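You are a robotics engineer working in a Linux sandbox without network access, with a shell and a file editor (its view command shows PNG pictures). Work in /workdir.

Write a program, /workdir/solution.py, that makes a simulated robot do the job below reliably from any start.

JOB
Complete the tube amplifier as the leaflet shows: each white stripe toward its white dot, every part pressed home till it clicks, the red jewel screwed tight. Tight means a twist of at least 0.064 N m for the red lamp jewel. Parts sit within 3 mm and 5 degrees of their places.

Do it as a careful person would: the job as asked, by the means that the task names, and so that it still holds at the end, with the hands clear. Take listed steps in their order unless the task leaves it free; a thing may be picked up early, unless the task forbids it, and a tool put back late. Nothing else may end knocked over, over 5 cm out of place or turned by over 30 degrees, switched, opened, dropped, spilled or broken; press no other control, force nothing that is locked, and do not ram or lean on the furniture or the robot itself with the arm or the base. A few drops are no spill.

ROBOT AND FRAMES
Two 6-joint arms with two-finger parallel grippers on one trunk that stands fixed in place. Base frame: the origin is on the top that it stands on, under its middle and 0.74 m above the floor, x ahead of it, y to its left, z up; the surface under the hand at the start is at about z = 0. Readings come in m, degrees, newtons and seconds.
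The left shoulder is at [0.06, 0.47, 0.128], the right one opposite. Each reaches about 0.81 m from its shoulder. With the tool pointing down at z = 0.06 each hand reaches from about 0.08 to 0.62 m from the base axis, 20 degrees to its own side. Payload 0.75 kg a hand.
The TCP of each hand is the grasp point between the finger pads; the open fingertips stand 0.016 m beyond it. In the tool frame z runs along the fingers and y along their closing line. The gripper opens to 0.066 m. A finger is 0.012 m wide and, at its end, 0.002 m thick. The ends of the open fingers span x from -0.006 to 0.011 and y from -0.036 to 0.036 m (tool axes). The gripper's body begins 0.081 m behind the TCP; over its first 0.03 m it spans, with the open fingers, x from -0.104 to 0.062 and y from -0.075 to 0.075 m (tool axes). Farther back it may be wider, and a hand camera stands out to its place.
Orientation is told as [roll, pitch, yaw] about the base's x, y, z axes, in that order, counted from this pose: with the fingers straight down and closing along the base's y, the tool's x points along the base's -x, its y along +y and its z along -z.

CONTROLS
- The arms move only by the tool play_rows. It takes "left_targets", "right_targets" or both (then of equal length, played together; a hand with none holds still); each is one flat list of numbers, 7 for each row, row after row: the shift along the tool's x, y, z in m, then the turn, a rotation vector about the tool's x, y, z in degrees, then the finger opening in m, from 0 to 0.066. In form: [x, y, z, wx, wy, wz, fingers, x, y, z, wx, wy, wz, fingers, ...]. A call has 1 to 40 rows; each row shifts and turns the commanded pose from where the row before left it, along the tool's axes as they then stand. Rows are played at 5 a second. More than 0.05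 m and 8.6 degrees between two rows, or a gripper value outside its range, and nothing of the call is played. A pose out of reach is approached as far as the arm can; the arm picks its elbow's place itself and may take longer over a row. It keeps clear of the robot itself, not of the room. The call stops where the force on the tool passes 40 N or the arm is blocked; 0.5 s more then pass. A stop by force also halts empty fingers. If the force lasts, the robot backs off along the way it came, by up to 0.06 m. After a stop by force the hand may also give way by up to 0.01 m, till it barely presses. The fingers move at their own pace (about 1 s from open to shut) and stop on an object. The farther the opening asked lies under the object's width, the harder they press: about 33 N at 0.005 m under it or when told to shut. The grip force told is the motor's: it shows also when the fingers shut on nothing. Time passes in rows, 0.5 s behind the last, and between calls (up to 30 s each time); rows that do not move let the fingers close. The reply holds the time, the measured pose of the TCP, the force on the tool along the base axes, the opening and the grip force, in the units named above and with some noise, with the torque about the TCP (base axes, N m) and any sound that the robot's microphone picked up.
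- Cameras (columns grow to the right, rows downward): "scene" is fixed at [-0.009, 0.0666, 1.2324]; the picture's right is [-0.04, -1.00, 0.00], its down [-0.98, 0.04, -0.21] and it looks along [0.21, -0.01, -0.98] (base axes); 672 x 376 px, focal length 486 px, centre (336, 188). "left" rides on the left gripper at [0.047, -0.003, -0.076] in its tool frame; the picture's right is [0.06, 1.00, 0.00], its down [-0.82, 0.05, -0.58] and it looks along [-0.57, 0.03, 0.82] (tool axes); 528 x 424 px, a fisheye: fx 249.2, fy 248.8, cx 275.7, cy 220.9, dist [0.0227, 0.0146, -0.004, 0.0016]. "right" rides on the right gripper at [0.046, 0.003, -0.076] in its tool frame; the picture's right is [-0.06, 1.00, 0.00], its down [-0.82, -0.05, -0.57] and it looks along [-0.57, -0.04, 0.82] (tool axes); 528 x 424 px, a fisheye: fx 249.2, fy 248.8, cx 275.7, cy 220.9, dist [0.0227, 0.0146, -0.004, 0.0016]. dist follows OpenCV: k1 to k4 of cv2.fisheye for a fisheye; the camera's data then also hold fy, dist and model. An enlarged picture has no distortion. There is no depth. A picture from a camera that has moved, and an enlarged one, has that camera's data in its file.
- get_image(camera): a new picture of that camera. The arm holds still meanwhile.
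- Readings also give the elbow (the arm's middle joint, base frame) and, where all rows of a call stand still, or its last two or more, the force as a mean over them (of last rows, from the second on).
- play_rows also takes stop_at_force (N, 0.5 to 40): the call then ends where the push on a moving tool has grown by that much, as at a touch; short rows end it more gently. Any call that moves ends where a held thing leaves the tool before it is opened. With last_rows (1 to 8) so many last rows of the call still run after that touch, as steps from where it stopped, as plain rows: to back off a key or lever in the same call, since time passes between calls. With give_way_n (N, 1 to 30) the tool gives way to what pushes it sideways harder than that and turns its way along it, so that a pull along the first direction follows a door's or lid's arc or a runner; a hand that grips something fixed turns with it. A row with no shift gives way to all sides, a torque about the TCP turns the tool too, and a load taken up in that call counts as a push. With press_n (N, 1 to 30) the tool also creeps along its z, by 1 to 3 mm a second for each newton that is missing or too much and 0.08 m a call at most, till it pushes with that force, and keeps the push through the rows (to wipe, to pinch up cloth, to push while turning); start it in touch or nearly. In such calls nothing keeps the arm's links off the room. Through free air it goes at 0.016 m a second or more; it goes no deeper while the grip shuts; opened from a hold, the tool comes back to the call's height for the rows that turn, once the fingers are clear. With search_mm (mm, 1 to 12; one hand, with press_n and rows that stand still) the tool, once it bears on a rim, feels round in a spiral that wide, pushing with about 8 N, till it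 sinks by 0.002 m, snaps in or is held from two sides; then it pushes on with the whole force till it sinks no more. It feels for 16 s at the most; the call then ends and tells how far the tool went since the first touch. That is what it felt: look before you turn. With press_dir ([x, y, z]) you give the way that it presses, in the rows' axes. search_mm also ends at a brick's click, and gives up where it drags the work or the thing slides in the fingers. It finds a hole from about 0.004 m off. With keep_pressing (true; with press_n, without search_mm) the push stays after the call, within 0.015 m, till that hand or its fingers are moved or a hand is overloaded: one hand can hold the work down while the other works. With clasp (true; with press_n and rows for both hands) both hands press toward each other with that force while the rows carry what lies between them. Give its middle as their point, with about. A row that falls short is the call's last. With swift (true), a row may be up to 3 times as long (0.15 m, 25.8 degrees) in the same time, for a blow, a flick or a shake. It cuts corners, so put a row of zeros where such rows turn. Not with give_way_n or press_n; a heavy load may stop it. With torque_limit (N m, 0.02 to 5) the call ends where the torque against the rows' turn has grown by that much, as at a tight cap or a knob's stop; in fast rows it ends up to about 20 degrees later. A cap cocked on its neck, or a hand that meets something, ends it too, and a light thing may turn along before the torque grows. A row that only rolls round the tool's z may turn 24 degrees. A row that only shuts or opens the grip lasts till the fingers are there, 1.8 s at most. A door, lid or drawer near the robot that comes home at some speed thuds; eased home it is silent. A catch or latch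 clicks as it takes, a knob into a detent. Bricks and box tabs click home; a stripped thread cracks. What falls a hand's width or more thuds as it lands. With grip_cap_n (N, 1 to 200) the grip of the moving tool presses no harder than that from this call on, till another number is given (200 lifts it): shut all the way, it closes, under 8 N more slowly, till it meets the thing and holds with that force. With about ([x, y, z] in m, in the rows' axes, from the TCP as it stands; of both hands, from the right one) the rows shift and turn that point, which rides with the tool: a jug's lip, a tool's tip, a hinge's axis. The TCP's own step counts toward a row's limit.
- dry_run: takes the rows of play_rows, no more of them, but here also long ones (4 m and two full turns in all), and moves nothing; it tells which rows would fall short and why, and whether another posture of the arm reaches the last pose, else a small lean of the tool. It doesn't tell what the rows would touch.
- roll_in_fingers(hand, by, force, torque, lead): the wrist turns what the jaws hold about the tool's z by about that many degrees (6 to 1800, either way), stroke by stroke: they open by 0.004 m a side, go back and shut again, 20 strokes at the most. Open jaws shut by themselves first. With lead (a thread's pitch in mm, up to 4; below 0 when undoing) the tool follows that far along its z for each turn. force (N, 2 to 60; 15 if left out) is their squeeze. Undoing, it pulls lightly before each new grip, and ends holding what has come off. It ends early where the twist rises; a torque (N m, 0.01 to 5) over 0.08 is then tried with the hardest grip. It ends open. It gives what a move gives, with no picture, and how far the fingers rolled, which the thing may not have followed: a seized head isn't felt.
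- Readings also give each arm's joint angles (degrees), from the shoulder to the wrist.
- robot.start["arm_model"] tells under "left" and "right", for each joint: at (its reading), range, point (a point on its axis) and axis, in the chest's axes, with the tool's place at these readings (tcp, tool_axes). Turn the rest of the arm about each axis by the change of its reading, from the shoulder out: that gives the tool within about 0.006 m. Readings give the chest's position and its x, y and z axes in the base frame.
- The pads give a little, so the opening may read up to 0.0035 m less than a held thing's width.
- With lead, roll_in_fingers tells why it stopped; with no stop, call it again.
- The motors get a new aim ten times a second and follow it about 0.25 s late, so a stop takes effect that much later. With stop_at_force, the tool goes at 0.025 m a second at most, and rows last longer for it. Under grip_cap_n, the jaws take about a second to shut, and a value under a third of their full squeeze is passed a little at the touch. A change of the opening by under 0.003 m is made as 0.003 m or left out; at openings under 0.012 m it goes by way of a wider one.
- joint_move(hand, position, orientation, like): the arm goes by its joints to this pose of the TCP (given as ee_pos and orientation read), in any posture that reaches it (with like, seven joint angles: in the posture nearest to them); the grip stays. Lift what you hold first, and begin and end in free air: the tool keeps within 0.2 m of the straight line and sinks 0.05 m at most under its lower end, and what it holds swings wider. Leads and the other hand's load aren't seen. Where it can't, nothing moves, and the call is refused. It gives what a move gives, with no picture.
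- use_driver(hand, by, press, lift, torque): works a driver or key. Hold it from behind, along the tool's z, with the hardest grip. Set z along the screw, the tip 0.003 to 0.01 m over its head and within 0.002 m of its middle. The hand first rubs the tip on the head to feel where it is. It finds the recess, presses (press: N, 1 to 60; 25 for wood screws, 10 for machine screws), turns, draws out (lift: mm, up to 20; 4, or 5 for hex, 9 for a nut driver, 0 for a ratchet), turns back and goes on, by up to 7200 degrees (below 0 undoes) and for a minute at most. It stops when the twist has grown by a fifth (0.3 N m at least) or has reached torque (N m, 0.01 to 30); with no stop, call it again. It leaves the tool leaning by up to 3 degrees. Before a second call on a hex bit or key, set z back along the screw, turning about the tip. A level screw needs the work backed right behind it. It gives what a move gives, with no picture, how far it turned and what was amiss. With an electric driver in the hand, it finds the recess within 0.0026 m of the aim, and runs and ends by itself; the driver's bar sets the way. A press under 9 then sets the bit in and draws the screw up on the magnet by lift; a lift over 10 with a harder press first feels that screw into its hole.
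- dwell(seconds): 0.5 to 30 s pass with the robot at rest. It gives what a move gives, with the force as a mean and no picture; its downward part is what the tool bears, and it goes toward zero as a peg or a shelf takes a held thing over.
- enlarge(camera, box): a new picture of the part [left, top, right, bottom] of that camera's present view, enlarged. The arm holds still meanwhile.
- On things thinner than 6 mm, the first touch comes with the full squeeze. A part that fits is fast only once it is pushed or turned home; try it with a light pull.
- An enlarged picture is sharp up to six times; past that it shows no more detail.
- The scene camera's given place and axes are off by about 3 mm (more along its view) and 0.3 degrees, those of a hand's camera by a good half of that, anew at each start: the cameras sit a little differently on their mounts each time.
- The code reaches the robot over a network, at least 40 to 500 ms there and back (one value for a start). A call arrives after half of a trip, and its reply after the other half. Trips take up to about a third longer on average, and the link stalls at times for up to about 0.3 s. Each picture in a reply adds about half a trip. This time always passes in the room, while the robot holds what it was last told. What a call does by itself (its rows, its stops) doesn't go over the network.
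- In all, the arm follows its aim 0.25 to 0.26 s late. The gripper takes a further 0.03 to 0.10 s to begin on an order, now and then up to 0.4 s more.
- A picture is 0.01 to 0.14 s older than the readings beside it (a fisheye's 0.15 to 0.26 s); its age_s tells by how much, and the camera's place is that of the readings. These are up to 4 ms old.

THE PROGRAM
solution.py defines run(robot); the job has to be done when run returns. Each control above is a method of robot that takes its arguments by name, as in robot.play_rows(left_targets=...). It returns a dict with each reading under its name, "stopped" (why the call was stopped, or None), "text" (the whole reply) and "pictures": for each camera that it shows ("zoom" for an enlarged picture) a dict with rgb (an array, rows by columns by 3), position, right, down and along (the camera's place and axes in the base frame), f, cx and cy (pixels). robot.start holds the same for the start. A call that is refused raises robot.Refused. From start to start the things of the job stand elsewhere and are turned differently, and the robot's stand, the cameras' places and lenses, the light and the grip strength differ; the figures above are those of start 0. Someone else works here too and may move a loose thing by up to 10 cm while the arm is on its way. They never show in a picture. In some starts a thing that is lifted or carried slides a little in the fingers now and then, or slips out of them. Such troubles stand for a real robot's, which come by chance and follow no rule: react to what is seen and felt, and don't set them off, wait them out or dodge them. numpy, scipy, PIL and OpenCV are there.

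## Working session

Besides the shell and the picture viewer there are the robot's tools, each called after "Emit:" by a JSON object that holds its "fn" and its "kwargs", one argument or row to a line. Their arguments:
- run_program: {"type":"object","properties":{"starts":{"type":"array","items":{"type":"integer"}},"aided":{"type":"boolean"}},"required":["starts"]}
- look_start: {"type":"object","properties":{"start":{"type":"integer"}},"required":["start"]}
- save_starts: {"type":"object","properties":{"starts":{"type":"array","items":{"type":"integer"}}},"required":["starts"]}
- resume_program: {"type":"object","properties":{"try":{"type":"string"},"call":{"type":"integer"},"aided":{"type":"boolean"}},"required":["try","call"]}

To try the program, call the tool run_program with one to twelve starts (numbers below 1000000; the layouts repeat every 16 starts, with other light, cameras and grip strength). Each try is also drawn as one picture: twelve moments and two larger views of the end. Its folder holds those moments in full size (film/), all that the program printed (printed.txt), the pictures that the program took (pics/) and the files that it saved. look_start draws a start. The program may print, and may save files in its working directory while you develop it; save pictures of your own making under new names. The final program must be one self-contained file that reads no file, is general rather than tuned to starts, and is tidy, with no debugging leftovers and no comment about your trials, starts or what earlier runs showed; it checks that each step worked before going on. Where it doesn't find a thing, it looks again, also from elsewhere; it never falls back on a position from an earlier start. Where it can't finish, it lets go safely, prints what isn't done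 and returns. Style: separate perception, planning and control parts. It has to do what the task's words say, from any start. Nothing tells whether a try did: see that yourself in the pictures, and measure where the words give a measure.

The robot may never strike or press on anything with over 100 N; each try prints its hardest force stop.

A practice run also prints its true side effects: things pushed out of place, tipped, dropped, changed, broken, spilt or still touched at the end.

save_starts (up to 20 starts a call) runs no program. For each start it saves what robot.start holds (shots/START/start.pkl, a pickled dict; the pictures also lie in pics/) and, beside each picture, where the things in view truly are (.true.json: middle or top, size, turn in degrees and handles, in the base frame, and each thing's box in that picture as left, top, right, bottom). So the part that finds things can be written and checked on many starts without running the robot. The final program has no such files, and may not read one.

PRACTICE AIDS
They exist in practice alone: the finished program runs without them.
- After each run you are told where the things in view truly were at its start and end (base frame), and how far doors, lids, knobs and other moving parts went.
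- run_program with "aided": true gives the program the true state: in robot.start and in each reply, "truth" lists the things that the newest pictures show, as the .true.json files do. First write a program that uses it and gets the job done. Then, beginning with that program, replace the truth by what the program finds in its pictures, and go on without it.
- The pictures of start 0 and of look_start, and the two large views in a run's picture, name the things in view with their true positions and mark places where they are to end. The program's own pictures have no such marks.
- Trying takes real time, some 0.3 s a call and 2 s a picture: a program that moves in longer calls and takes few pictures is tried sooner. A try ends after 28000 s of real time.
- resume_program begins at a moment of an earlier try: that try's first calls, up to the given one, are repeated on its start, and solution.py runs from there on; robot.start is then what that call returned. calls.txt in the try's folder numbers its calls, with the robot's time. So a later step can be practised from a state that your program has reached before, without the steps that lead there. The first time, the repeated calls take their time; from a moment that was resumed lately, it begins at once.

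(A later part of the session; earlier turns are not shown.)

```bash
cd /workdir; cat src/s6_plan.py
```

```text
# ======================================================================================
# Planning
# ======================================================================================

TABLE = Solid.box((-0.6, 0.6), (-1.0, 1.0), (-0.2, 0.0))
# Parts may lie anywhere without having been seen, so the hands travel above this slab.
CLUTTER = Solid.box((-0.6, 0.6), (-1.0, 1.0), (-0.2, 0.035))
TRAVEL_GAP, APPROACH, HOVER = 0.02, 0.06, 0.012
JOINT_LEVERS = rad(np.array([0.45, 0.45, 0.35, 0.15, 0.2, 0.08]))
LOOK_TURN = rot_y(rad(10))
REGRASP_COST, TURNS, FROM_ABOVE = 1.5, 36, rad(52)
HANDOVER_ZONE = np.array([[-0.24, -0.16, 0.08], [-0.1, 0.16, 0.2]])


@dataclass
class Scene:
    """What is known to stand where. `letdowns` are sightings of parts that could not be picked up."""
    fixed: list
    obstacles: list = field(default_factory=list)
    loose: list = field(default_factory=list)
    seated: dict = field(default_factory=dict)
    letdowns: list = field(default_factory=list)

    def parts(self):
        return self.loose + list(self.seated.values())

    def on_deck(self):
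        return CHASSIS + [solid for part in self.seated.values() for solid in part.solids()]

    def in_the_way(self, seat):
        """The loose parts that stand in or beside a seat."""
        column = Solid.turned_on_lathe([(0, seat.kind.radius), (0.15, seat.kind.radius)]).moved(seat.pose)
        return [part for part in self.loose if column.distance(part.axis()).min() < part.kind.radius + 0.008]

    def solids(self, without=None, tight=False):
        """The obstacles' bodies err on the large side; `tight` takes that margin off."""
        parts = [part for part in self.parts() if part is not without]
        return (self.fixed + [solid.shrunk(0.009 * tight) for solid in self.obstacles]
                + [solid for part in parts for solid in part.solids()])


@dataclass
class Move:
    """A planned tool pose for an arm, with the fingers' opening on the way there."""
    arm: object
    pose: np.ndarray
    opening: float
    cost: float


def cheapest(costs, surcharge, chunk=60):
    """The index and the total of the lowest cost, where surcharge(indices) is dear to work out."""
    order, best, best_cost = np.argsort(costs), None, np.inf
    order = order[np.isfinite(costs[order])]
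    for first in range(0, len(order), chunk):
        batch = order[first:first + chunk]
        if costs[batch[0]] >= best_cost - 0.1 - 0.01 * first / chunk:
            break
        totals = costs[batch] + surcharge(batch)
        if totals.min() < best_cost:
            best, best_cost = batch[np.argmin(totals)], totals.min()
    return best, best_cost


def crowding(gaps, least, ample):
    """The cost of coming near to things: nothing from an ample gap on, endless under the least."""
    return np.where(gaps < least, np.inf, 3 * np.clip((ample - gaps) / (ample - least), 0, None) ** 2)


def strain(kin, poses):
    """The cost of nearness to the arm's limits, for each row of poses that are gone through."""
    return crowding(kin.room(kin.joints_for(poses)).min(-1), 0.0, 12.0) / 3


def grasps(heights, tilts, depths):
    """Tool poses in a part's frame. The pads meet its axis at a height, a depth beyond the TCP; the
    tool is tilted from the part's top and turned round it. Returns the poses, heights, tilts, depths."""
    height, tilt, depth, turn = grid(heights, tilts, depths, np.arange(TURNS) * 2 * np.pi / TURNS).T
    rotation = rot_z(turn) @ rot_y(tilt) @ TOOL_DOWN
    pads = turned(rotation, PAD + UP * depth[:, None])
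    return frame(rotation, UP * height[:, None] - pads), height, tilt, depth


def grasp_tilt(grip):
    """The angle between the tool and the direction in which the held part goes in."""
    return np.arccos(np.clip(-grip[..., 2, 2], -1, 1))


def open_for(kind, spare=0.014):
    return round(float(kind.width + spare), 3)


def random_turns(rng, count):
    return Rotation.from_quat(rng.normal(size=(count, 4))).as_matrix()


class Planner:
    """Chooses grasps, places and paths. It moves nothing."""

    def __init__(self, scene, arms):
        self.scene, self.arms, self.rng = scene, arms, np.random.default_rng(0)
        self.failed_moves = []

    def other(self, arm):
        return self.arms[1 - self.arms.index(arm)]

    def between_arms(self):
        return np.mean([arm.kin.true_shoulder for arm in self.arms], 0) * Y_AXIS

    def surroundings(self, arm, without=None):
        return self.scene.solids(without) + self.other(arm).solids()

    @staticmethod
    def gaps(arm, poses, balls, solids):
        """For each row of poses: how near the arm comes to the solids."""
        joints = arm.kin.joints_for(poses)
        return arm_gaps(arm.kin, joints.reshape(-1, 6), balls, solids).reshape(joints.shape[:-1]).min(-1)

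    @staticmethod
    def joint_travel(arm, poses):
        return length((arm.kin.joints_for(poses) - arm.joints()) * JOINT_LEVERS)

    def bad_memories(self, arm, poses):
        """The cost of being like a move that has failed."""
        gaps = [pose_gap(poses, move.pose) for move in self.failed_moves if move.arm is arm]
        return sum(3 * np.exp(-(shift / 0.03) ** 2 - (turn / rad(30)) ** 2) for shift, turn in gaps)

    def can_stand(self, arm, pose):
        return (arm.kin.room(arm.kin.joints_for(pose)) > 0
                and self.gaps(arm, pose[None, None], arm.balls(), self.surroundings(arm))[0] > 0.01)

    # ---- paths

    def path(self, arm, goal):
        """Joint angles that lead to the goal with room to spare, or None."""
        start, balls = arm.joints(), arm.balls()
        solids = self.surroundings(arm) + [CLUTTER]
        ends = np.stack([start, goal])
        end_gaps = np.stack([arm_gaps(arm.kin, ends, balls, solids[:-1]), arm_gaps(arm.kin, ends, balls, solids[-1:])])

        def clear(joints):
            from_ends = length((joints[:, None] - ends) * JOINT_LEVERS)
            needed = np.minimum(end_gaps[:, None] - 0.002 + 0.12 * from_ends, TRAVEL_GAP).min(-1)
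            return ((arm_gaps(arm.kin, joints, balls, solids[:-1]) > needed[0])
                    & (arm_gaps(arm.kin, joints, balls, solids[-1:]) > needed[1]))

        def passable(a, b):
            return clear(np.linspace(a, b, int(length((b - a) * JOINT_LEVERS) / 0.015) + 3)[1:-1]).all()

        if passable(start, goal):
            return [goal]
        for spread in (12, 30, 6, 50, 20):
            nodes = self.stepping_stones(arm.kin, start, goal, spread)
            route = shortest_route(np.r_[ends, nodes[clear(nodes)][:70]], passable)
            if route:
                return route
        return None

    def stepping_stones(self, kin, start, goal, spread):
        """Joint angles that a path might pass: lifted or drawn back from the ends, and scattered."""
        poses = kin.true_pose(np.linspace(start, goal, 5))
        lifted = [shifted(poses, UP * rise) for rise in (0.03, 0.07, 0.12, 0.18)]
        lifted += [backed_off(poses[::4], distance) for distance in (0.04, 0.1)]
        scattered = start + (goal - start) * self.rng.uniform(-0.1, 1.1, (150, 1)) + self.rng.normal(0, spread, (150, 6))
        nodes = np.r_[kin.joints_for(np.concatenate(lifted)), [PARKED], scattered]
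        return nodes[kin.room(nodes) > 0]

    # ---- looking

    def watch(self, arm, holder, count=12000):
        """A move from which the arm's camera sees the part in the holder's hand from the white dots' side."""
        part = holder.carried()
        points = transform(part.pose, np.linspace(0, part.kind.height, 5)[:, None] * UP)
        low, high = [-rad(85), rad(5), 0.17, -np.pi], [rad(85), rad(55), 0.36, np.pi]
        azimuth, rise, distance, roll = self.rng.uniform(low, high, (count, 4)).T
        directions = np.cos(rise)[:, None] * level_directions(np.pi + azimuth) + np.sin(rise)[:, None] * UP
        eyes = part.middle + directions * distance[:, None]
        rotation = axes_from(-directions, UP) @ rot_z(roll) @ LOOK_TURN
        poses = frame(rotation, eyes - rotation @ place(arm.kin.mount))
        costs = ((azimuth / rad(45)) ** 2 + ((rise - rad(22)) / rad(22)) ** 2 + 10 * (distance - 0.17)
                 + 3 * (angle_between(directions, holder.eye() - part.middle) < rad(35))
                 + 0.6 * self.joint_travel(arm, poses) + strain(arm.kin, poses[:, None]) / 2)
        sweep = Solid.turned_on_lathe([(-0.24, 0.13), (-0.07, 0.13)]).moved(holder.pose())
        solids, balls = self.surroundings(arm) + [sweep, CLUTTER], hand_balls(WIDE_OPEN)
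        blinds = [solid for solid in self.scene.solids() if solid.distance(points).min() > 0] + holder.solids(False)[2:]

        def surcharge(batch):
            extra = crowding(self.gaps(arm, poses[batch, None], balls, solids), 0.012, 0.025)
            for k in np.flatnonzero(np.isfinite(extra)):
                extra[k] += 5 * np.mean(hidden(solids_between(blinds, points, eyes[batch[k]]), points, eyes[batch[k]]))
            return extra

        best, cost = cheapest(costs, surcharge, chunk=30)
        return None if best is None else Move(arm, poses[best], WIDE_OPEN, cost)

    # ---- seating

    def seating_costs(self, arm, seat, poses):
        """The cost of seating a part for each of the tool's poses with the part at home."""
        stages = np.stack([poses, shifted(poses, UP * (seat.entry + HOVER)), backed_off(poses, 0.045)], 1)
        tilt = np.arccos(np.clip(-pointing(poses)[:, 2], -1, 1))
        costs = strain(arm.kin, stages) + (tilt / rad(6 if seat.kind is JEWEL else 16)) ** 2
        usable = np.isfinite(costs) & (tilt < rad(48))
        costs[~usable] = np.inf
        if usable.any():
            gaps = self.gaps(arm, stages[usable], hand_balls(open_for(seat.kind, 0.01)), self.scene.solids())
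            costs[usable] += crowding(gaps, 0.0005, 0.008) / (3 if seat.kind.short else 1)
        return costs

    def seating(self, arm, seat):
        """The move that takes the held part home, or None if this grasp will not do. While the stripe
        has not been found, the side that was seen least is turned to the other hand's camera."""
        part = arm.held
        rolls = ROLLS[:1] if part.roll_known else ROLLS[::5]
        poses = seat.pose @ inverse(arm.grip @ frame(rot_z(rolls)))
        costs = self.seating_costs(arm, seat, poses)
        travel = self.joint_travel(arm, poses) + 0.3 * pose_gap(poses, arm.pose())[1]
        if part.kind.stripe is not None and not part.roll_known:
            x, y, _ = transform(inverse(seat.pose), self.other(arm).eye())
            aside = round(np.arctan2(y, x) / ROLLS[1]) if np.hypot(x, y) < 0.37 else 0
            unseen = np.roll(ndimage.uniform_filter1d(part.unseen, len(ROLLS) // 6, mode="wrap"), -aside)[::5]
            travel += 6 * (1 - unseen / unseen.max())
        best = np.argmin(costs + travel)
        return Move(arm, poses[best], arm.opening, costs[best]) if np.isfinite(costs[best]) else None

    @lru_cache(4)
    def grasp_options(self, seat, roll_known):
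        """For each arm: grasps of the part and what it costs to get it home from each."""
        kind = seat.kind
        (low, high), depths = kind.holds, np.array([9.5] if kind.short else [3, 7, 10, 12.5]) * MM
        final, _, final_tilt, _ = grasps([high], rad(np.arange(-40, 41, 8)), depths[:1])
        final_costs = {}
        for arm in self.arms:
            costs = self.seating_costs(arm, seat, seat.pose @ final).reshape(-1, TURNS)
            costs = np.minimum(ndimage.maximum_filter1d(costs, 3, mode="wrap"), costs + 1.5)
            if kind.stripe is None:
                costs[:] = costs.min(1, keepdims=True)
            elif not roll_known:
                costs[:] = np.minimum(costs, costs.min(1, keepdims=True) + 3 * REGRASP_COST).mean(1, keepdims=True)
            final_costs[arm] = costs.ravel()
        options = {}
        for arm in self.arms:
            own, others = final_costs[arm].min(), final_costs[self.other(arm)].min()
            if kind.short:
                tilts = rad(np.r_[45, 50, 75:181:15])
                poses, _, tilt, _ = grasps([high], np.r_[tilts, -tilts], depths)
                set_down = min(own, others) + REGRASP_COST + (tilt / rad(30)) ** 2
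                handed_on = min(others, own + REGRASP_COST) + REGRASP_COST + 1 + ((np.abs(tilt) - rad(140)) / rad(70)) ** 2
                least = rad(130 if kind is JEWEL else 70)
                costs = np.where(np.abs(tilt) < FROM_ABOVE, set_down, np.where(np.abs(tilt) > least, handed_on, np.inf))
            else:
                tilts = rad(np.arange(45, 136, 15))
                poses, height, tilt, depth = grasps(np.linspace(low, high, 5), np.r_[tilts, -tilts], depths)
                share = (height - low) / (high - low)
                from_low = (others + REGRASP_COST + 3 * np.abs(share - 0.25) + 0.4 * (tilt < 0)
                            + ((np.abs(tilt) - rad(100)) / rad(50)) ** 2)
                from_high = own + 2 * REGRASP_COST + 2 * (1 - share) + ((np.abs(tilt) - rad(80)) / rad(60)) ** 2
                costs = np.minimum(np.where(share < 0.6, from_low, np.inf), np.where(share > 0.6, from_high, np.inf))
                costs += ((depth - depths[0]) / 0.008) ** 2
            stood_up = min(own, others) + REGRASP_COST + (final_tilt / rad(30)) ** 2 if kind.stands else np.inf
            options[arm] = np.r_[final, poses], np.r_[np.minimum(final_costs[arm], stood_up), costs]
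        return options

    def top_press(self, seat):
        """The move that sets a hand's fingertips on the top of a part in its seat, or None."""
        poses = seat.pose @ grasps([seat.kind.height], rad([-16, -8, 0, 8, 16]), [FINGER_TIP])[0]
        moves = []
        for arm in self.arms:
            costs = self.seating_costs(arm, seat, poses) + self.joint_travel(arm, poses)
            moves.append(Move(arm, poses[np.argmin(costs)], round(0.6 * seat.kind.width, 3), costs.min()))
        return min((move for move in moves if np.isfinite(move.cost)), key=lambda move: move.cost, default=None)

    def stroke(self, seat):
        """An arm and the tool poses with which it turns a seated part clockwise, as far as there is room."""
        tilts = rad(np.arange(-24, 25, 4))
        poses = seat.pose @ grasps(seat.kind.holds[:1] + 2.5 * MM, tilts, [10 * MM])[0]
        solids, balls = self.scene.solids(self.scene.seated[seat]), hand_balls(open_for(seat.kind, 0.01))
        options = []
        for arm in self.arms:
            costs = strain(arm.kin, poses[:, None]) + crowding(self.gaps(arm, poses[:, None], balls, solids), 0.001, 0.008)
            costs = costs.reshape(-1, TURNS) + (tilts[:, None] / rad(20)) ** 2 + 3 * pose_gap(arm.pose(), seat.pose)[0]
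            for count in (9, 7, 5):
                worst = ndimage.maximum_filter1d(costs, count, mode="wrap") + 9 / count
                row, middle = np.unravel_index(np.argmin(worst), worst.shape)
                turns = (middle + count // 2 - np.arange(count)) % TURNS
                options.append((worst[row, middle], arm, poses[row * TURNS + turns]))
        cost, arm, poses = min(options, key=lambda option: option[0])
        return (arm, poses) if np.isfinite(cost) else None

    # ---- picking up and putting down

    def pick(self, arm, part, seat, tight=False):
        """The best move to take a loose part for a seat, or None. In a tight place the fingers may
        brush things, and any grasp will do, as the part can be set down elsewhere."""
        poses, costs = self.grasp_options(seat, part.roll_known)[arm]
        poses, costs = part.pose @ poses, np.minimum(costs, 5 * REGRASP_COST) if tight else costs
        steep = (pointing(poses)[:, 2] < -0.45) & np.isfinite(costs)
        poses, costs = poses[steep], costs[steep]
        stages = np.stack([poses, shifted(poses, 0.02 * UP), backed_off(poses, APPROACH / 2), backed_off(poses, APPROACH)], 1)
        costs = costs + strain(arm.kin, stages) + (np.arccos(-pointing(poses)[:, 2].clip(-1, 1)) / rad(45)) ** 2
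        shift, turn = pose_gap(stages[:, 3], arm.pose())
        costs += 0.5 * np.minimum(turn / rad(20) + shift / 0.03, 1) + self.bad_memories(arm, poses)
        solids, best_move = self.scene.solids(part, tight), None
        for spare, penalty in ((0.016, 0.0), (0.007, 0.7)):
            opening = open_for(part.kind, spare)
            best, cost = cheapest(costs + penalty, lambda batch: crowding(
                self.gaps(arm, stages[batch][:, [0, 2, 3]], hand_balls(opening), solids), -0.002 if tight else 0.0005, 0.005) / 2)
            if best is not None and (best_move is None or cost < best_move.cost):
                best_move = Move(arm, poses[best], opening, cost)
        return best_move

    def put_down(self, arm, count=6000):
        """A move that sets the held part on a free spot between the arms, or None. It is stood up if it
        can stand, and else laid down. Where the grasp does not allow that, it is let go at a slant."""
        kind, rng = arm.held.kind, self.rng
        spots = rng.uniform([-0.27, -0.42, 0], [0.08, 0.42, 0], (count, 3))
        spots[:, 2] = ground_height(spots)
        rim = spots[:, None] + circle((0, 0, 0), kind.height / 2 + 0.025, 8)[0]
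        flat = np.all(ground_height(rim) == spots[:, 2:], 1) & (spots[:, 2] < DECK)
        upright = kind.stands & (rng.random(count) < 0.8)
        slant = np.where(upright, kind.short * rng.uniform(0, rad(16), count), rad(50) * rng.uniform(-1, 1, count) ** 3)
        toward_tool = np.arctan2(-arm.grip[2, 1], -arm.grip[2, 0])
        rolls = -toward_tool + rng.normal(0, 0.25 / max(np.sin(grasp_tilt(arm.grip)), 0.1), count)
        turns = rot_y(-slant - ~upright * np.pi / 2) @ rot_z(rolls)
        lowest = (turns[:, 2] @ np.concatenate([solid.corners for solid in kind.solids]).T).min(1)
        rests = frame(turns, -turned(turns, kind.middle) * [1, 1, 0] - np.outer(lowest, UP))
        poses = frame(rot_z(rng.uniform(0, 2 * np.pi, count)), spots) @ rests @ inverse(arm.grip)
        stages = np.stack([poses, shifted(poses, 0.03 * UP), backed_off(poses, APPROACH)], 1)
        solids, opening = self.scene.solids(), open_for(kind)
        room = gap_to_solids(spots[:, None] + 0.01 * UP, kind.height / 2,
                             [solid for solid in solids if solid.high[2] > BOARD_TOP], enough=0.07)
        costs = (np.where(flat, 5 * ~upright + (slant / rad(12)) ** 2, np.inf) + strain(arm.kin, stages)
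                 + np.arccos(-pointing(poses)[:, 2].clip(-1, 1)) ** 2 + crowding(room, 0.015, 0.07)
                 + 8 * length(spots - self.between_arms() - [-0.2, 0, 0]))
        best, cost = cheapest(costs, lambda batch: crowding(
            self.gaps(arm, stages[batch], hand_balls(opening), solids), -0.001, 0.004) / 3)
        return None if best is None else Move(arm, poses[best], opening, cost)

    # ---- handing over

    def handover(self, giver, seat):
        """Moves for the giver and the taker that bring both hands to the held part, or None."""
        taker, kind = self.other(giver), giver.held.kind
        options = self.grasp_options(seat, giver.held.roll_known)[taker]
        opening, closed = open_for(kind), open_for(kind, 0)
        if kind.stands and grasp_tilt(giver.grip) < (FROM_ABOVE + rad(8) if kind.short else rad(30)):
            return None
        finite = np.flatnonzero(np.isfinite(options[1]) & (grasp_tilt(options[0]) < (FROM_ABOVE if kind.short else 4)))
        if not len(finite):
            return None
        finite = finite[np.argsort(options[1][finite] + self.rng.uniform(0, 0.2, len(finite)))][:900]
        meetings, balls = giver.grip @ options[0][finite], hand_balls(opening)
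        gaps = [gap_to_solids(transform(backed_off(relative, back), balls[:, :3]), balls[:, 3], hand_solids(closed))
                for relative in (meetings, inverse(meetings)) for back in (0, 0.025, 0.05)]
        costs = options[1][finite] + crowding(np.min(gaps, 0), 0.002, 0.012)
        chosen = np.argsort(costs)[:60:3]
        meetings, costs = meetings[chosen], costs[chosen]

        middle = self.between_arms()
        gives = frame(random_turns(self.rng, 3000), middle + self.rng.uniform(*HANDOVER_ZONE, (3000, 3)))
        gives = np.r_[gives, [giver.pose()]]
        give_stages = np.stack([gives, backed_off(gives, 0.05)], 1)
        travel = self.joint_travel(giver, gives)
        give_costs = (strain(giver.kin, give_stages) + 6 * place(gives)[:, 2] + 0.4 * travel + 0.3 * (travel > 0.01)
                      + 2 * length((place(gives) - middle - HANDOVER_ZONE.mean(0))[:, :2])
                      + crowding(-pointing(gives)[:, 2], -0.4, 0.5) / 2)
        usable = np.argsort(give_costs)[:500]
        give_stages, give_costs = give_stages[usable], give_costs[usable]
        takes = (give_stages[:, None, 0] @ meetings).reshape(-1, 4, 4)
        take_stages = np.stack([takes, backed_off(takes, APPROACH)], 1)
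        costs = ((give_costs[:, None] + costs).ravel() + strain(taker.kin, take_stages)
                 + crowding(-pointing(takes)[:, 2], -0.4, 0.5) / 2)
        solids = self.scene.solids() + [CLUTTER]

        def surcharge(batch):
            mine = give_stages[batch // len(meetings)]
            gaps = np.minimum(self.gaps(giver, mine, np.r_[balls, giver.cargo()], solids),
                              self.gaps(taker, take_stages[batch], balls, solids))
            return crowding(np.minimum(gaps, links_gap(giver.kin, mine[:, 0], taker.kin, takes[batch])), 0.012, 0.025)

        best, cost = cheapest(costs, surcharge)
        if best is None:
            return None
        return (Move(giver, give_stages[best // len(meetings), 0], giver.opening, cost),
                Move(taker, takes[best], opening, cost))


def links_gap(kin, poses, other_kin, other_poses):
    """How near each arm's forearm comes to the other arm's forearm and hand."""
    chains = [k.true_chain(k.joints_for(p)) for k, p in ((kin, poses), (other_kin, other_poses))]
    gaps = []
    for (elbow, wrist, _), (far_elbow, far_wrist, far_tool) in (chains, chains[::-1]):
        along = np.stack([*np.linspace(far_elbow, far_wrist, 6), *np.linspace(far_wrist, place(far_tool), 5)], 1)
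        gaps.append(gap_to_link(along, np.r_[[FOREARM_RADIUS] * 7, 0.06, 0.09, 0.06, 0.03], elbow, wrist, FOREARM_RADIUS))
    return np.minimum(*gaps)


def solids_between(solids, points, eye):
    """Those of the solids that may stand between the eye and the points."""
    low, high = np.minimum(points.min(0), eye) - 0.005, np.maximum(points.max(0), eye) + 0.005
    return [solid for solid in solids if np.all(solid.low < high) and np.all(solid.high > low)]


def shortest_route(nodes, passable):
    """The shortest way from the first node to the second; its legs are tested only when needed."""
    distances = length((nodes[:, None] - nodes) * JOINT_LEVERS) + 0.05
    tested = set()
    for _ in range(150):
        before = dijkstra(distances, indices=0, return_predecessors=True)[1]
        if before[1] < 0:
            break
        route = [1]
        while route[0]:
            route.insert(0, before[route[0]])
        for a, b in zip(route, route[1:]):
            if (a, b) not in tested and not passable(nodes[a], nodes[b]):
                distances[a, b] = distances[b, a] = np.inf
                break
            tested.add((a, b))
        else:
            return list(nodes[route[1:]])
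    return None
```

```bash
cd /workdir; cat dev/devtools.py; cat dev/h4.py; cat dev/build.py; cat dev/lg.sh
```

```text
import pickle, time, os, sys
np.set_printoptions(precision=4, suppress=True, linewidth=200)
def dump(name, obj):
    pickle.dump(obj, open(name + '.pkl', 'wb'))
def vstate(v):
    return {k:x for k,x in v.__dict__.items() if k not in ("edges","blinds")}
def vload(d):
    v = View.__new__(View); v.blinds=list(CHASSIS); v.__dict__.update(d); return v
def start_no(): return int(os.getcwd().split('start')[-1].split('_')[0])
def dtruth(robot,r=None):
    t=(r or robot.start)['truth']; C=np.array([x for x in robot.start['truth'] if 'chassis' in x['name']][0]['centre'])*[1,1,0]
    return [(x['name'],np.array(x['centre'])-C,x['yaw'],x['tilt']) for x in t]
def cube(p,r): return np.asarray(p)+r*np.r_[np.eye(3),-np.eye(3)]
def centred(v,p,half,n=396,xhint=None,ticks=0.01):
    A=axes_from(p-v.eye,v.pose[:3,0] if xhint is None else xhint); g=(np.arange(n)+.5)/n*2*half-half
    im=sample(v.rgb,v.project(p+g[None,:,None]*A[:,0]+g[:,None,None]*A[:,1])).copy()
    for t in np.arange(-int(half/ticks),int(half/ticks)+1)*ticks:
        k=int((t+half)/2/half*n)
        if 0<=k<n: im[:6 if abs(t)>1e-9 else 12,k]=(255,255,0); im[k,:6 if abs(t)>1e-9 else 12]=(255,255,0)
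    return im
def show(tag,a,r=None):
    r=r or a.reading
    extra=[l for l in r['text'].split('\n') if not l.startswith(('left_','right_','chest','t:','left joints','right joints'))]
    print(tag,'t',r['t'],'p',a.pose()[:3,3]*1000,'F',a.value('force'),'Tq',a.value('ft_torque'),'gap',a.value('finger_gap'),a.value('finger_force'),r['stopped'],extra)
KK={k.name:k for k in KIT}
DONE=[]; LOG=None; SHOTS=[]; NCALL=[0]; CELL_=[None]
def log(*a):
    global LOG
    if LOG is None: LOG=open('log.txt','a')
    print(*a,file=LOG,flush=True)
def now(): return CELL_[0].arms[0].readings['t'] if CELL_[0] else 0
def mm(x): return '['+' '.join('%.1f'%(v*1e3) for v in x)+']'
def deg(x): return '['+' '.join('%.1f'%v for v in np.degrees(x))+']'
def doverlay(v,k,pose,n=300,text=''):
    c=transform(pose,k.middle); half=max(k.height*0.62,2*k.radius*0.9)
    A=axes_from(c-v.eye,v.pose[:3,0]); im=centred(v,c,half,n)
    P=part_edges(k,pose,v.eye,3*MM)[0]; P=P[~hidden(v.blinds,P,v.eye,.0005)]
    for Q,col in ((P,(0,255,0)),)+(((transform(pose,k.stripe[:,::-1]@np.array([[1,0,0],[0,0,1.]])),(255,0,255)),) if k.stripe is not None else ()):
        l=(Q-v.eye)@A; uv=(l[:,:2]/l[:,2:]*length(c-v.eye)+half)/2/half*n-.5
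        for u in uv: cv2.circle(im,(int(u[0]*16),int(u[1]*16)),9 if col[0]==0 else 28,col,-1,cv2.LINE_AA,4)
    cv2.putText(im,text,(8,n-6),0,0.42,(255,255,0),1,cv2.LINE_AA)
    return im
def instrument(robot):
    """Wrap the classes with logging."""
    class Counted:
        Refused=robot.Refused; start=robot.start
        def __getattr__(s,name):
            def f(**k):
                NCALL[0]+=1
                return getattr(robot,name)(**k)
            return f
    call=Arm.call
    def logged_call(self,control,**k):
        try: return call(self,control,**k)
        finally:
            r=self.readings; extra=[l for l in r['text'].split('\n') if not l.startswith(('left_','right_','chest','t:','left joints','right joints','truth'))]
            n=len(k.get(self.name+'_targets',[]))//7
            log('    #%d t%.1f %s %s%s p%s F%s T%s gap %.1f/%.0f %s'%(NCALL[0],r['t'],self.name[0],control[:4],n or '',mm(place(self.pose())),self.value('force'),self.value('ft_torque'),self.value('finger_gap')*1e3,self.value('finger_force'),' | '.join(extra)[:420]))
    Arm.call=logged_call
    views=[]
    cu=Observer.close_up
    def close_up(self,arm,part,*a):
        v=cu(self,arm,part,*a); views.append(v); return v
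    Observer.close_up=close_up
    def watch(name,get):
        o=getattr(Observer,name)
        def g(self,*a,**k):
            views.clear(); part=get(*a); before=(a[0].carried() if name=='measure_held' else part).pose.copy(); r='EXC'; c=time.process_time()
            try:
                r=o(self,*a,**k); return r
            finally:
                sc=[shape_score(part.kind,part.pose,[v]) for v in views]
                st=[find_stripe(part.kind,part.pose,v) for v in views] if part.kind.stripe is not None else []
                t=' grip %s axis %s'%(mm(transform(a[0].grip,part.kind.middle)),deg(pointing(a[0].grip)[:2])) if name=='measure_held' else ' at %s axis %s roll %.1f'%(mm(place(part.pose)),deg(pointing(part.pose)[:2]),np.degrees(wrap(np.arctan2(part.pose[1,0],part.pose[0,0])-np.pi)))
                log('  %s@%d %s r=%s score %s moved %s turn %s%s known %d stripes %s cpu %.1f'%(name,NCALL[0],part.kind.name,'ok' if isinstance(r,np.ndarray) else str(r)[:5],np.round(sc,2),mm(part.middle-transform(before,part.kind.middle)),deg(rot_vector(axes(part.pose)@axes(before).T)),t,part.roll_known,['%.0f:%.2f'%(np.degrees(wrap(s[0])),s[1]) for s in st],time.process_time()-c))
                os.makedirs('ov',exist_ok=True)
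                if views:
                    cv2.imwrite('ov/%04d.jpg'%NCALL[0],np.hstack([doverlay(v,part.kind,part.pose,text='%d %s %.2f'%(NCALL[0],name[-4:],s)) for v,s in zip(views,sc)])[...,::-1])
                    dump('ov/%04d'%NCALL[0],dict(kind=part.kind.name,before=before,after=part.pose,name=name,tool=a[0].pose() if name!='measure_at_rest' else None,views=[(dict(vstate(v),rgb=cv2.imencode('.png',v.rgb)[1]),[(s.corners,s.planes) for s in v.blinds]) for v in views]))
        setattr(Observer,name,g)
    watch('confirm',lambda arm,part:part); watch('measure_held',lambda arm,*a:arm.held); watch('measure_at_rest',lambda part,arms:part)
    def trace(cls,name,fmt=lambda *a:''):
        o=getattr(cls,name); static=isinstance(cls.__dict__[name],staticmethod)
        def g(*a,**k):
            name in ('fill','insert') or log('%s@%d t%.0f %s'%(name.upper(),NCALL[0],now(),fmt(*(a if static else a[1:]))))
            try: return o(*a,**k)
            except Exception as e:
                if not getattr(e,'logged',0): log('!! %s@%d %s: %s'%(name,NCALL[0],type(e).__name__,e)); e.logged=1
                raise
        setattr(cls,name,staticmethod(g) if static else g)
    trace(Assembler,'fill'); trace(Assembler,'insert')
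    trace(Assembler,'close_on',lambda arm,part,pose:'%s tilt %.0f at %s q%s'%(arm.name,np.degrees(grasp_tilt(inverse(part.pose)@pose)),mm(place(pose)),arm.kin.joints_for(pose).round()))
    trace(Assembler,'hand_over',lambda g,t:'cost %.1f'%g.cost)
    for n in ('take','put_down','line_up','press','screw_tight','regrasp_for','press_on_top','lift','unseat','check','clear_hands'): trace(Assembler,n)
    trace(Assembler,'feel_in',lambda arm,seat,*a:'tilt %.1f q%s'%(np.degrees(grasp_tilt(arm.grip)),arm.joints().round()))
    trace(Assembler,'stroke',lambda arm,seat,poses,o:'%s n%d tilt %.0f'%(arm.name,len(poses),np.degrees(np.arccos(-poses[0][2,2]))))
    trace(Observer,'calibrate'); trace(Observer,'first_survey')
    ln=Arm.lean; HOME=[np.eye(4)]
    def lean(self,force):
        r=ln(self,force); log('  LEAN %.1f'%force,mm(place(self.pose())-place(HOME[0])),deg(rot_vector(axes(self.pose())@axes(HOME[0]).T)),self.value('force'),self.value('ft_torque'),dict(self.heard)); return r
    Arm.lean=lean
    sk=Arm.sink
    def sink(self,pose):
        HOME[0]=pose; e=self.foot_error(pose); n=NCALL[0]; sk(self,pose)
        log('  SINK from',mm(e),'to',mm(self.foot_error(pose)),'tcp',mm(place(self.pose())-place(pose)),'calls',NCALL[0]-n,self.value('force'),dict(self.heard))
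    Arm.sink=sink
    po=Arm.poise
    def poise(self,pose,tries):
        n=NCALL[0]; po(self,pose,tries); log('  POISE tries',(NCALL[0]-n)//2,mm(self.foot_error(pose)))
    Arm.poise=poise
    af=Kinematics.allow_for
    def allow_for(self,slide): log('  SLIDE',mm(place(slide)),deg(rot_vector(axes(slide)))); af(self,slide)
    Kinematics.allow_for=allow_for
    trace(Observer,'follow_chassis')
    lp=Observer.list_parts
    def list_parts(self,views,area):
        c=time.process_time(); lp(self,views,area); log('LISTED cpu %.0f views %d'%(time.process_time()-c,len(views)),'; '.join('%s %.2f %s'%(p.kind.name.split()[-1][:4]+p.kind.name[0],p.score,mm(p.middle)) for p in self.scene.loose if within(area,p.middle)))
    Observer.list_parts=list_parts
    ci=Cell.__init__
    def cell_init(self,r): ci(self,r); CELL_[0]=self
    Cell.__init__=cell_init
    fl=Assembler.prepare
    def fill(self,seat,attempt):
        os.makedirs('st',exist_ok=True); DONE[:]=[SEATS.index(s) for s in self.done]; save_state(self.cell,'st/%d'%NCALL[0])
        log('FILL@%d t%.0f %d %s attempt %d'%(NCALL[0],now(),SEATS.index(seat),seat.name,attempt)); return fl(self,seat,attempt)
    Assembler.prepare=fill
    trace(Observer,'survey',lambda *a:str(a))
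    return Counted()
def mkpart(d): return Part(**{k:v for k,v in dict(d,kind=KK[d['kind']]).items() if k!='misses'})
def save_state(cell,name):
    P=lambda p:None if p is None else dict(p.__dict__,kind=p.kind.name)
    dump(name,dict(arms={a.name:dict(kin=(a.kin.errors,a.kin.mount,a.kin.shoulder),slide=a.kin.slide,held=P(a.held),lens=vstate(a.lens),**{k:getattr(a,k) for k in ('trim','opening','grip','command','adrift')}) for a in cell.arms},
        readings={k:v for k,v in cell.arms[0].readings.items() if k not in ('pictures','truth')},
        obstacles=[(s.corners,s.planes) for s in cell.scene.obstacles],loose=[P(p) for p in cell.scene.loose],seated={SEATS.index(s):P(p) for s,p in cell.scene.seated.items()},ncall=NCALL[0],done=list(DONE)))
def load_state(robot,name):
    D=pickle.load(open(name,'rb')); P=lambda d:None if d is None else mkpart(d)
    first=pickle.load(open('/workdir/shots/0/start.pkl','rb'))
    robot.start=dict(D['readings'],pictures=first['pictures']); cell=Cell(robot); NCALL[0]=D['ncall']
    for a in cell.arms:
        d=dict(D['arms'][a.name]); e,a.kin.mount,a.kin.shoulder=d.pop('kin'); a.kin.slide=d.pop('slide',np.eye(4)); a.kin._set_errors(e); a.held=P(d.pop('held')); a.lens=vload(d.pop('lens')); a.__dict__.update(d)
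    cell.scene.fixed+=stand_solids([a.kin for a in cell.arms]); cell.scene.obstacles=[Solid(*s) for s in D['obstacles']]
    cell.scene.loose=[P(p) for p in D['loose']]; cell.scene.seated={SEATS[i]:P(p) for i,p in dict(D['seated']).items()}
    CELL_[0]=cell; DONE[:]=D.get('done',list(dict(D['seated'])))
    return cell
def cached_cell(robot):
    s=start_no(); cell=CELL_[0]=Cell(robot)
    cal=pickle.load(open(f'/workdir/dev/kin/{s}.pkl','rb'))
    for a in cell.arms:
        e,a.kin.sightings,a.kin.mount=cal[a.name]; a.kin._set_errors(e)
    cell.scene.fixed+=stand_solids([a.kin for a in cell.arms])
    O,L=pickle.load(open(f'/workdir/data/scene{s}.pkl','rb'))
    cell.scene.obstacles=[Solid(*o) for o in O]; cell.scene.loose=[mkpart(d) for d in L]
    for a in cell.arms: cell.park(a)
    return cell
_run=run
def jewel_test(robot):
    cell=cached_cell(robot); A=Assembler(cell,Observer(cell))
    ps=Planner.stroke
    def stroke(self,seat):
        real=dict(self.scene.seated)
        for s in SEATS[:-1]: self.scene.seated[s]=Part(s.kind,s.pose)
        r=ps(self,seat); self.scene.seated.clear(); self.scene.seated.update(real); return r
    Planner.stroke=stroke
    A.done=set(SEATS[:-1]); globals()['ATTEMPTS']=3
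    try: A.assemble()
    except Failed as e: print(e); return
    save_state(cell,'tight%d'%NCALL[0])
    seat=SEATS[-1]; arm,poses=cell.planner.stroke(seat); opening=open_for(JEWEL,0.01)
    for cap in (12,16,20,26,33):
        if arm.adrift: arm.anchor()
        arm.glide(poses[0],0.008,free=False); arm.settle(poses[0],1*MM,3)
        arm.limit_grip(cap); arm.set_fingers(0.0); arm.call('dwell',seconds=1.0)
        for p in straight_line(poses[0],poses[3],1,rad(3)):
            arm.follow(arm.kin.joints_for(p)[None],free=False); arm.call('dwell',seconds=0.6)
            log('ESC',cap,'turn %.1f'%np.degrees(pose_gap(poses[0],arm.pose())[1]),arm.value('ft_torque'),arm.value('finger_force'),arm.gap(),dict(cell.heard))
        arm.set_fingers(opening)
        if cell.heard['crack']: break
    arm.glide(backed_off(arm.pose(),0.05),free=False)
    A.observer.measure_at_rest(cell.scene.seated[seat],arm)
def run(robot):
    robot=instrument(robot)
    if start_no()<16: jewel_test(robot)
    else: _run(robot)
    log('END t',now(),'calls',NCALL[0],'cpu',time.process_time())
import glob,sys,os
src=''.join(open(f).read() for f in sorted(glob.glob('/workdir/src/s*.py')))
if len(sys.argv)>1 and sys.argv[1]!='final':
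    src+='\n\n'+open('/workdir/dev/devtools.py').read()+'\n\n'+open(sys.argv[1]).read()
open('/workdir/solution.py','w').write(src.rstrip()+'\n')
open('/workdir/dev/lib.py','w').write(''.join(open(f).read() for f in sorted(glob.glob('/workdir/src/s*.py')))+'\n\n'+open('/workdir/dev/devtools.py').read())
compile(src,'solution.py','exec')
#!/bin/bash
# lg.sh run from to [pattern-excluded]  : non-call log lines between call numbers
awk -v a=$2 -v b=$3 '{ if (match($0,/[#@][0-9]+/)) n=substr($0,RSTART+1,RLENGTH-1)+0; if (n>=a && n<=b) print }' runs/$1/log.txt | grep -vE "${4:-^    #}" | sed 's/ cpu [0-9.]*$//; s/black power tube/PT/; s/blue capacitor/CAP/; s/brown rectifier/RECT/; s/pointer knob/KNOB/; s/tube shield/SH/; s/small tube/ST/' | cut -c1-${5:-190}
```

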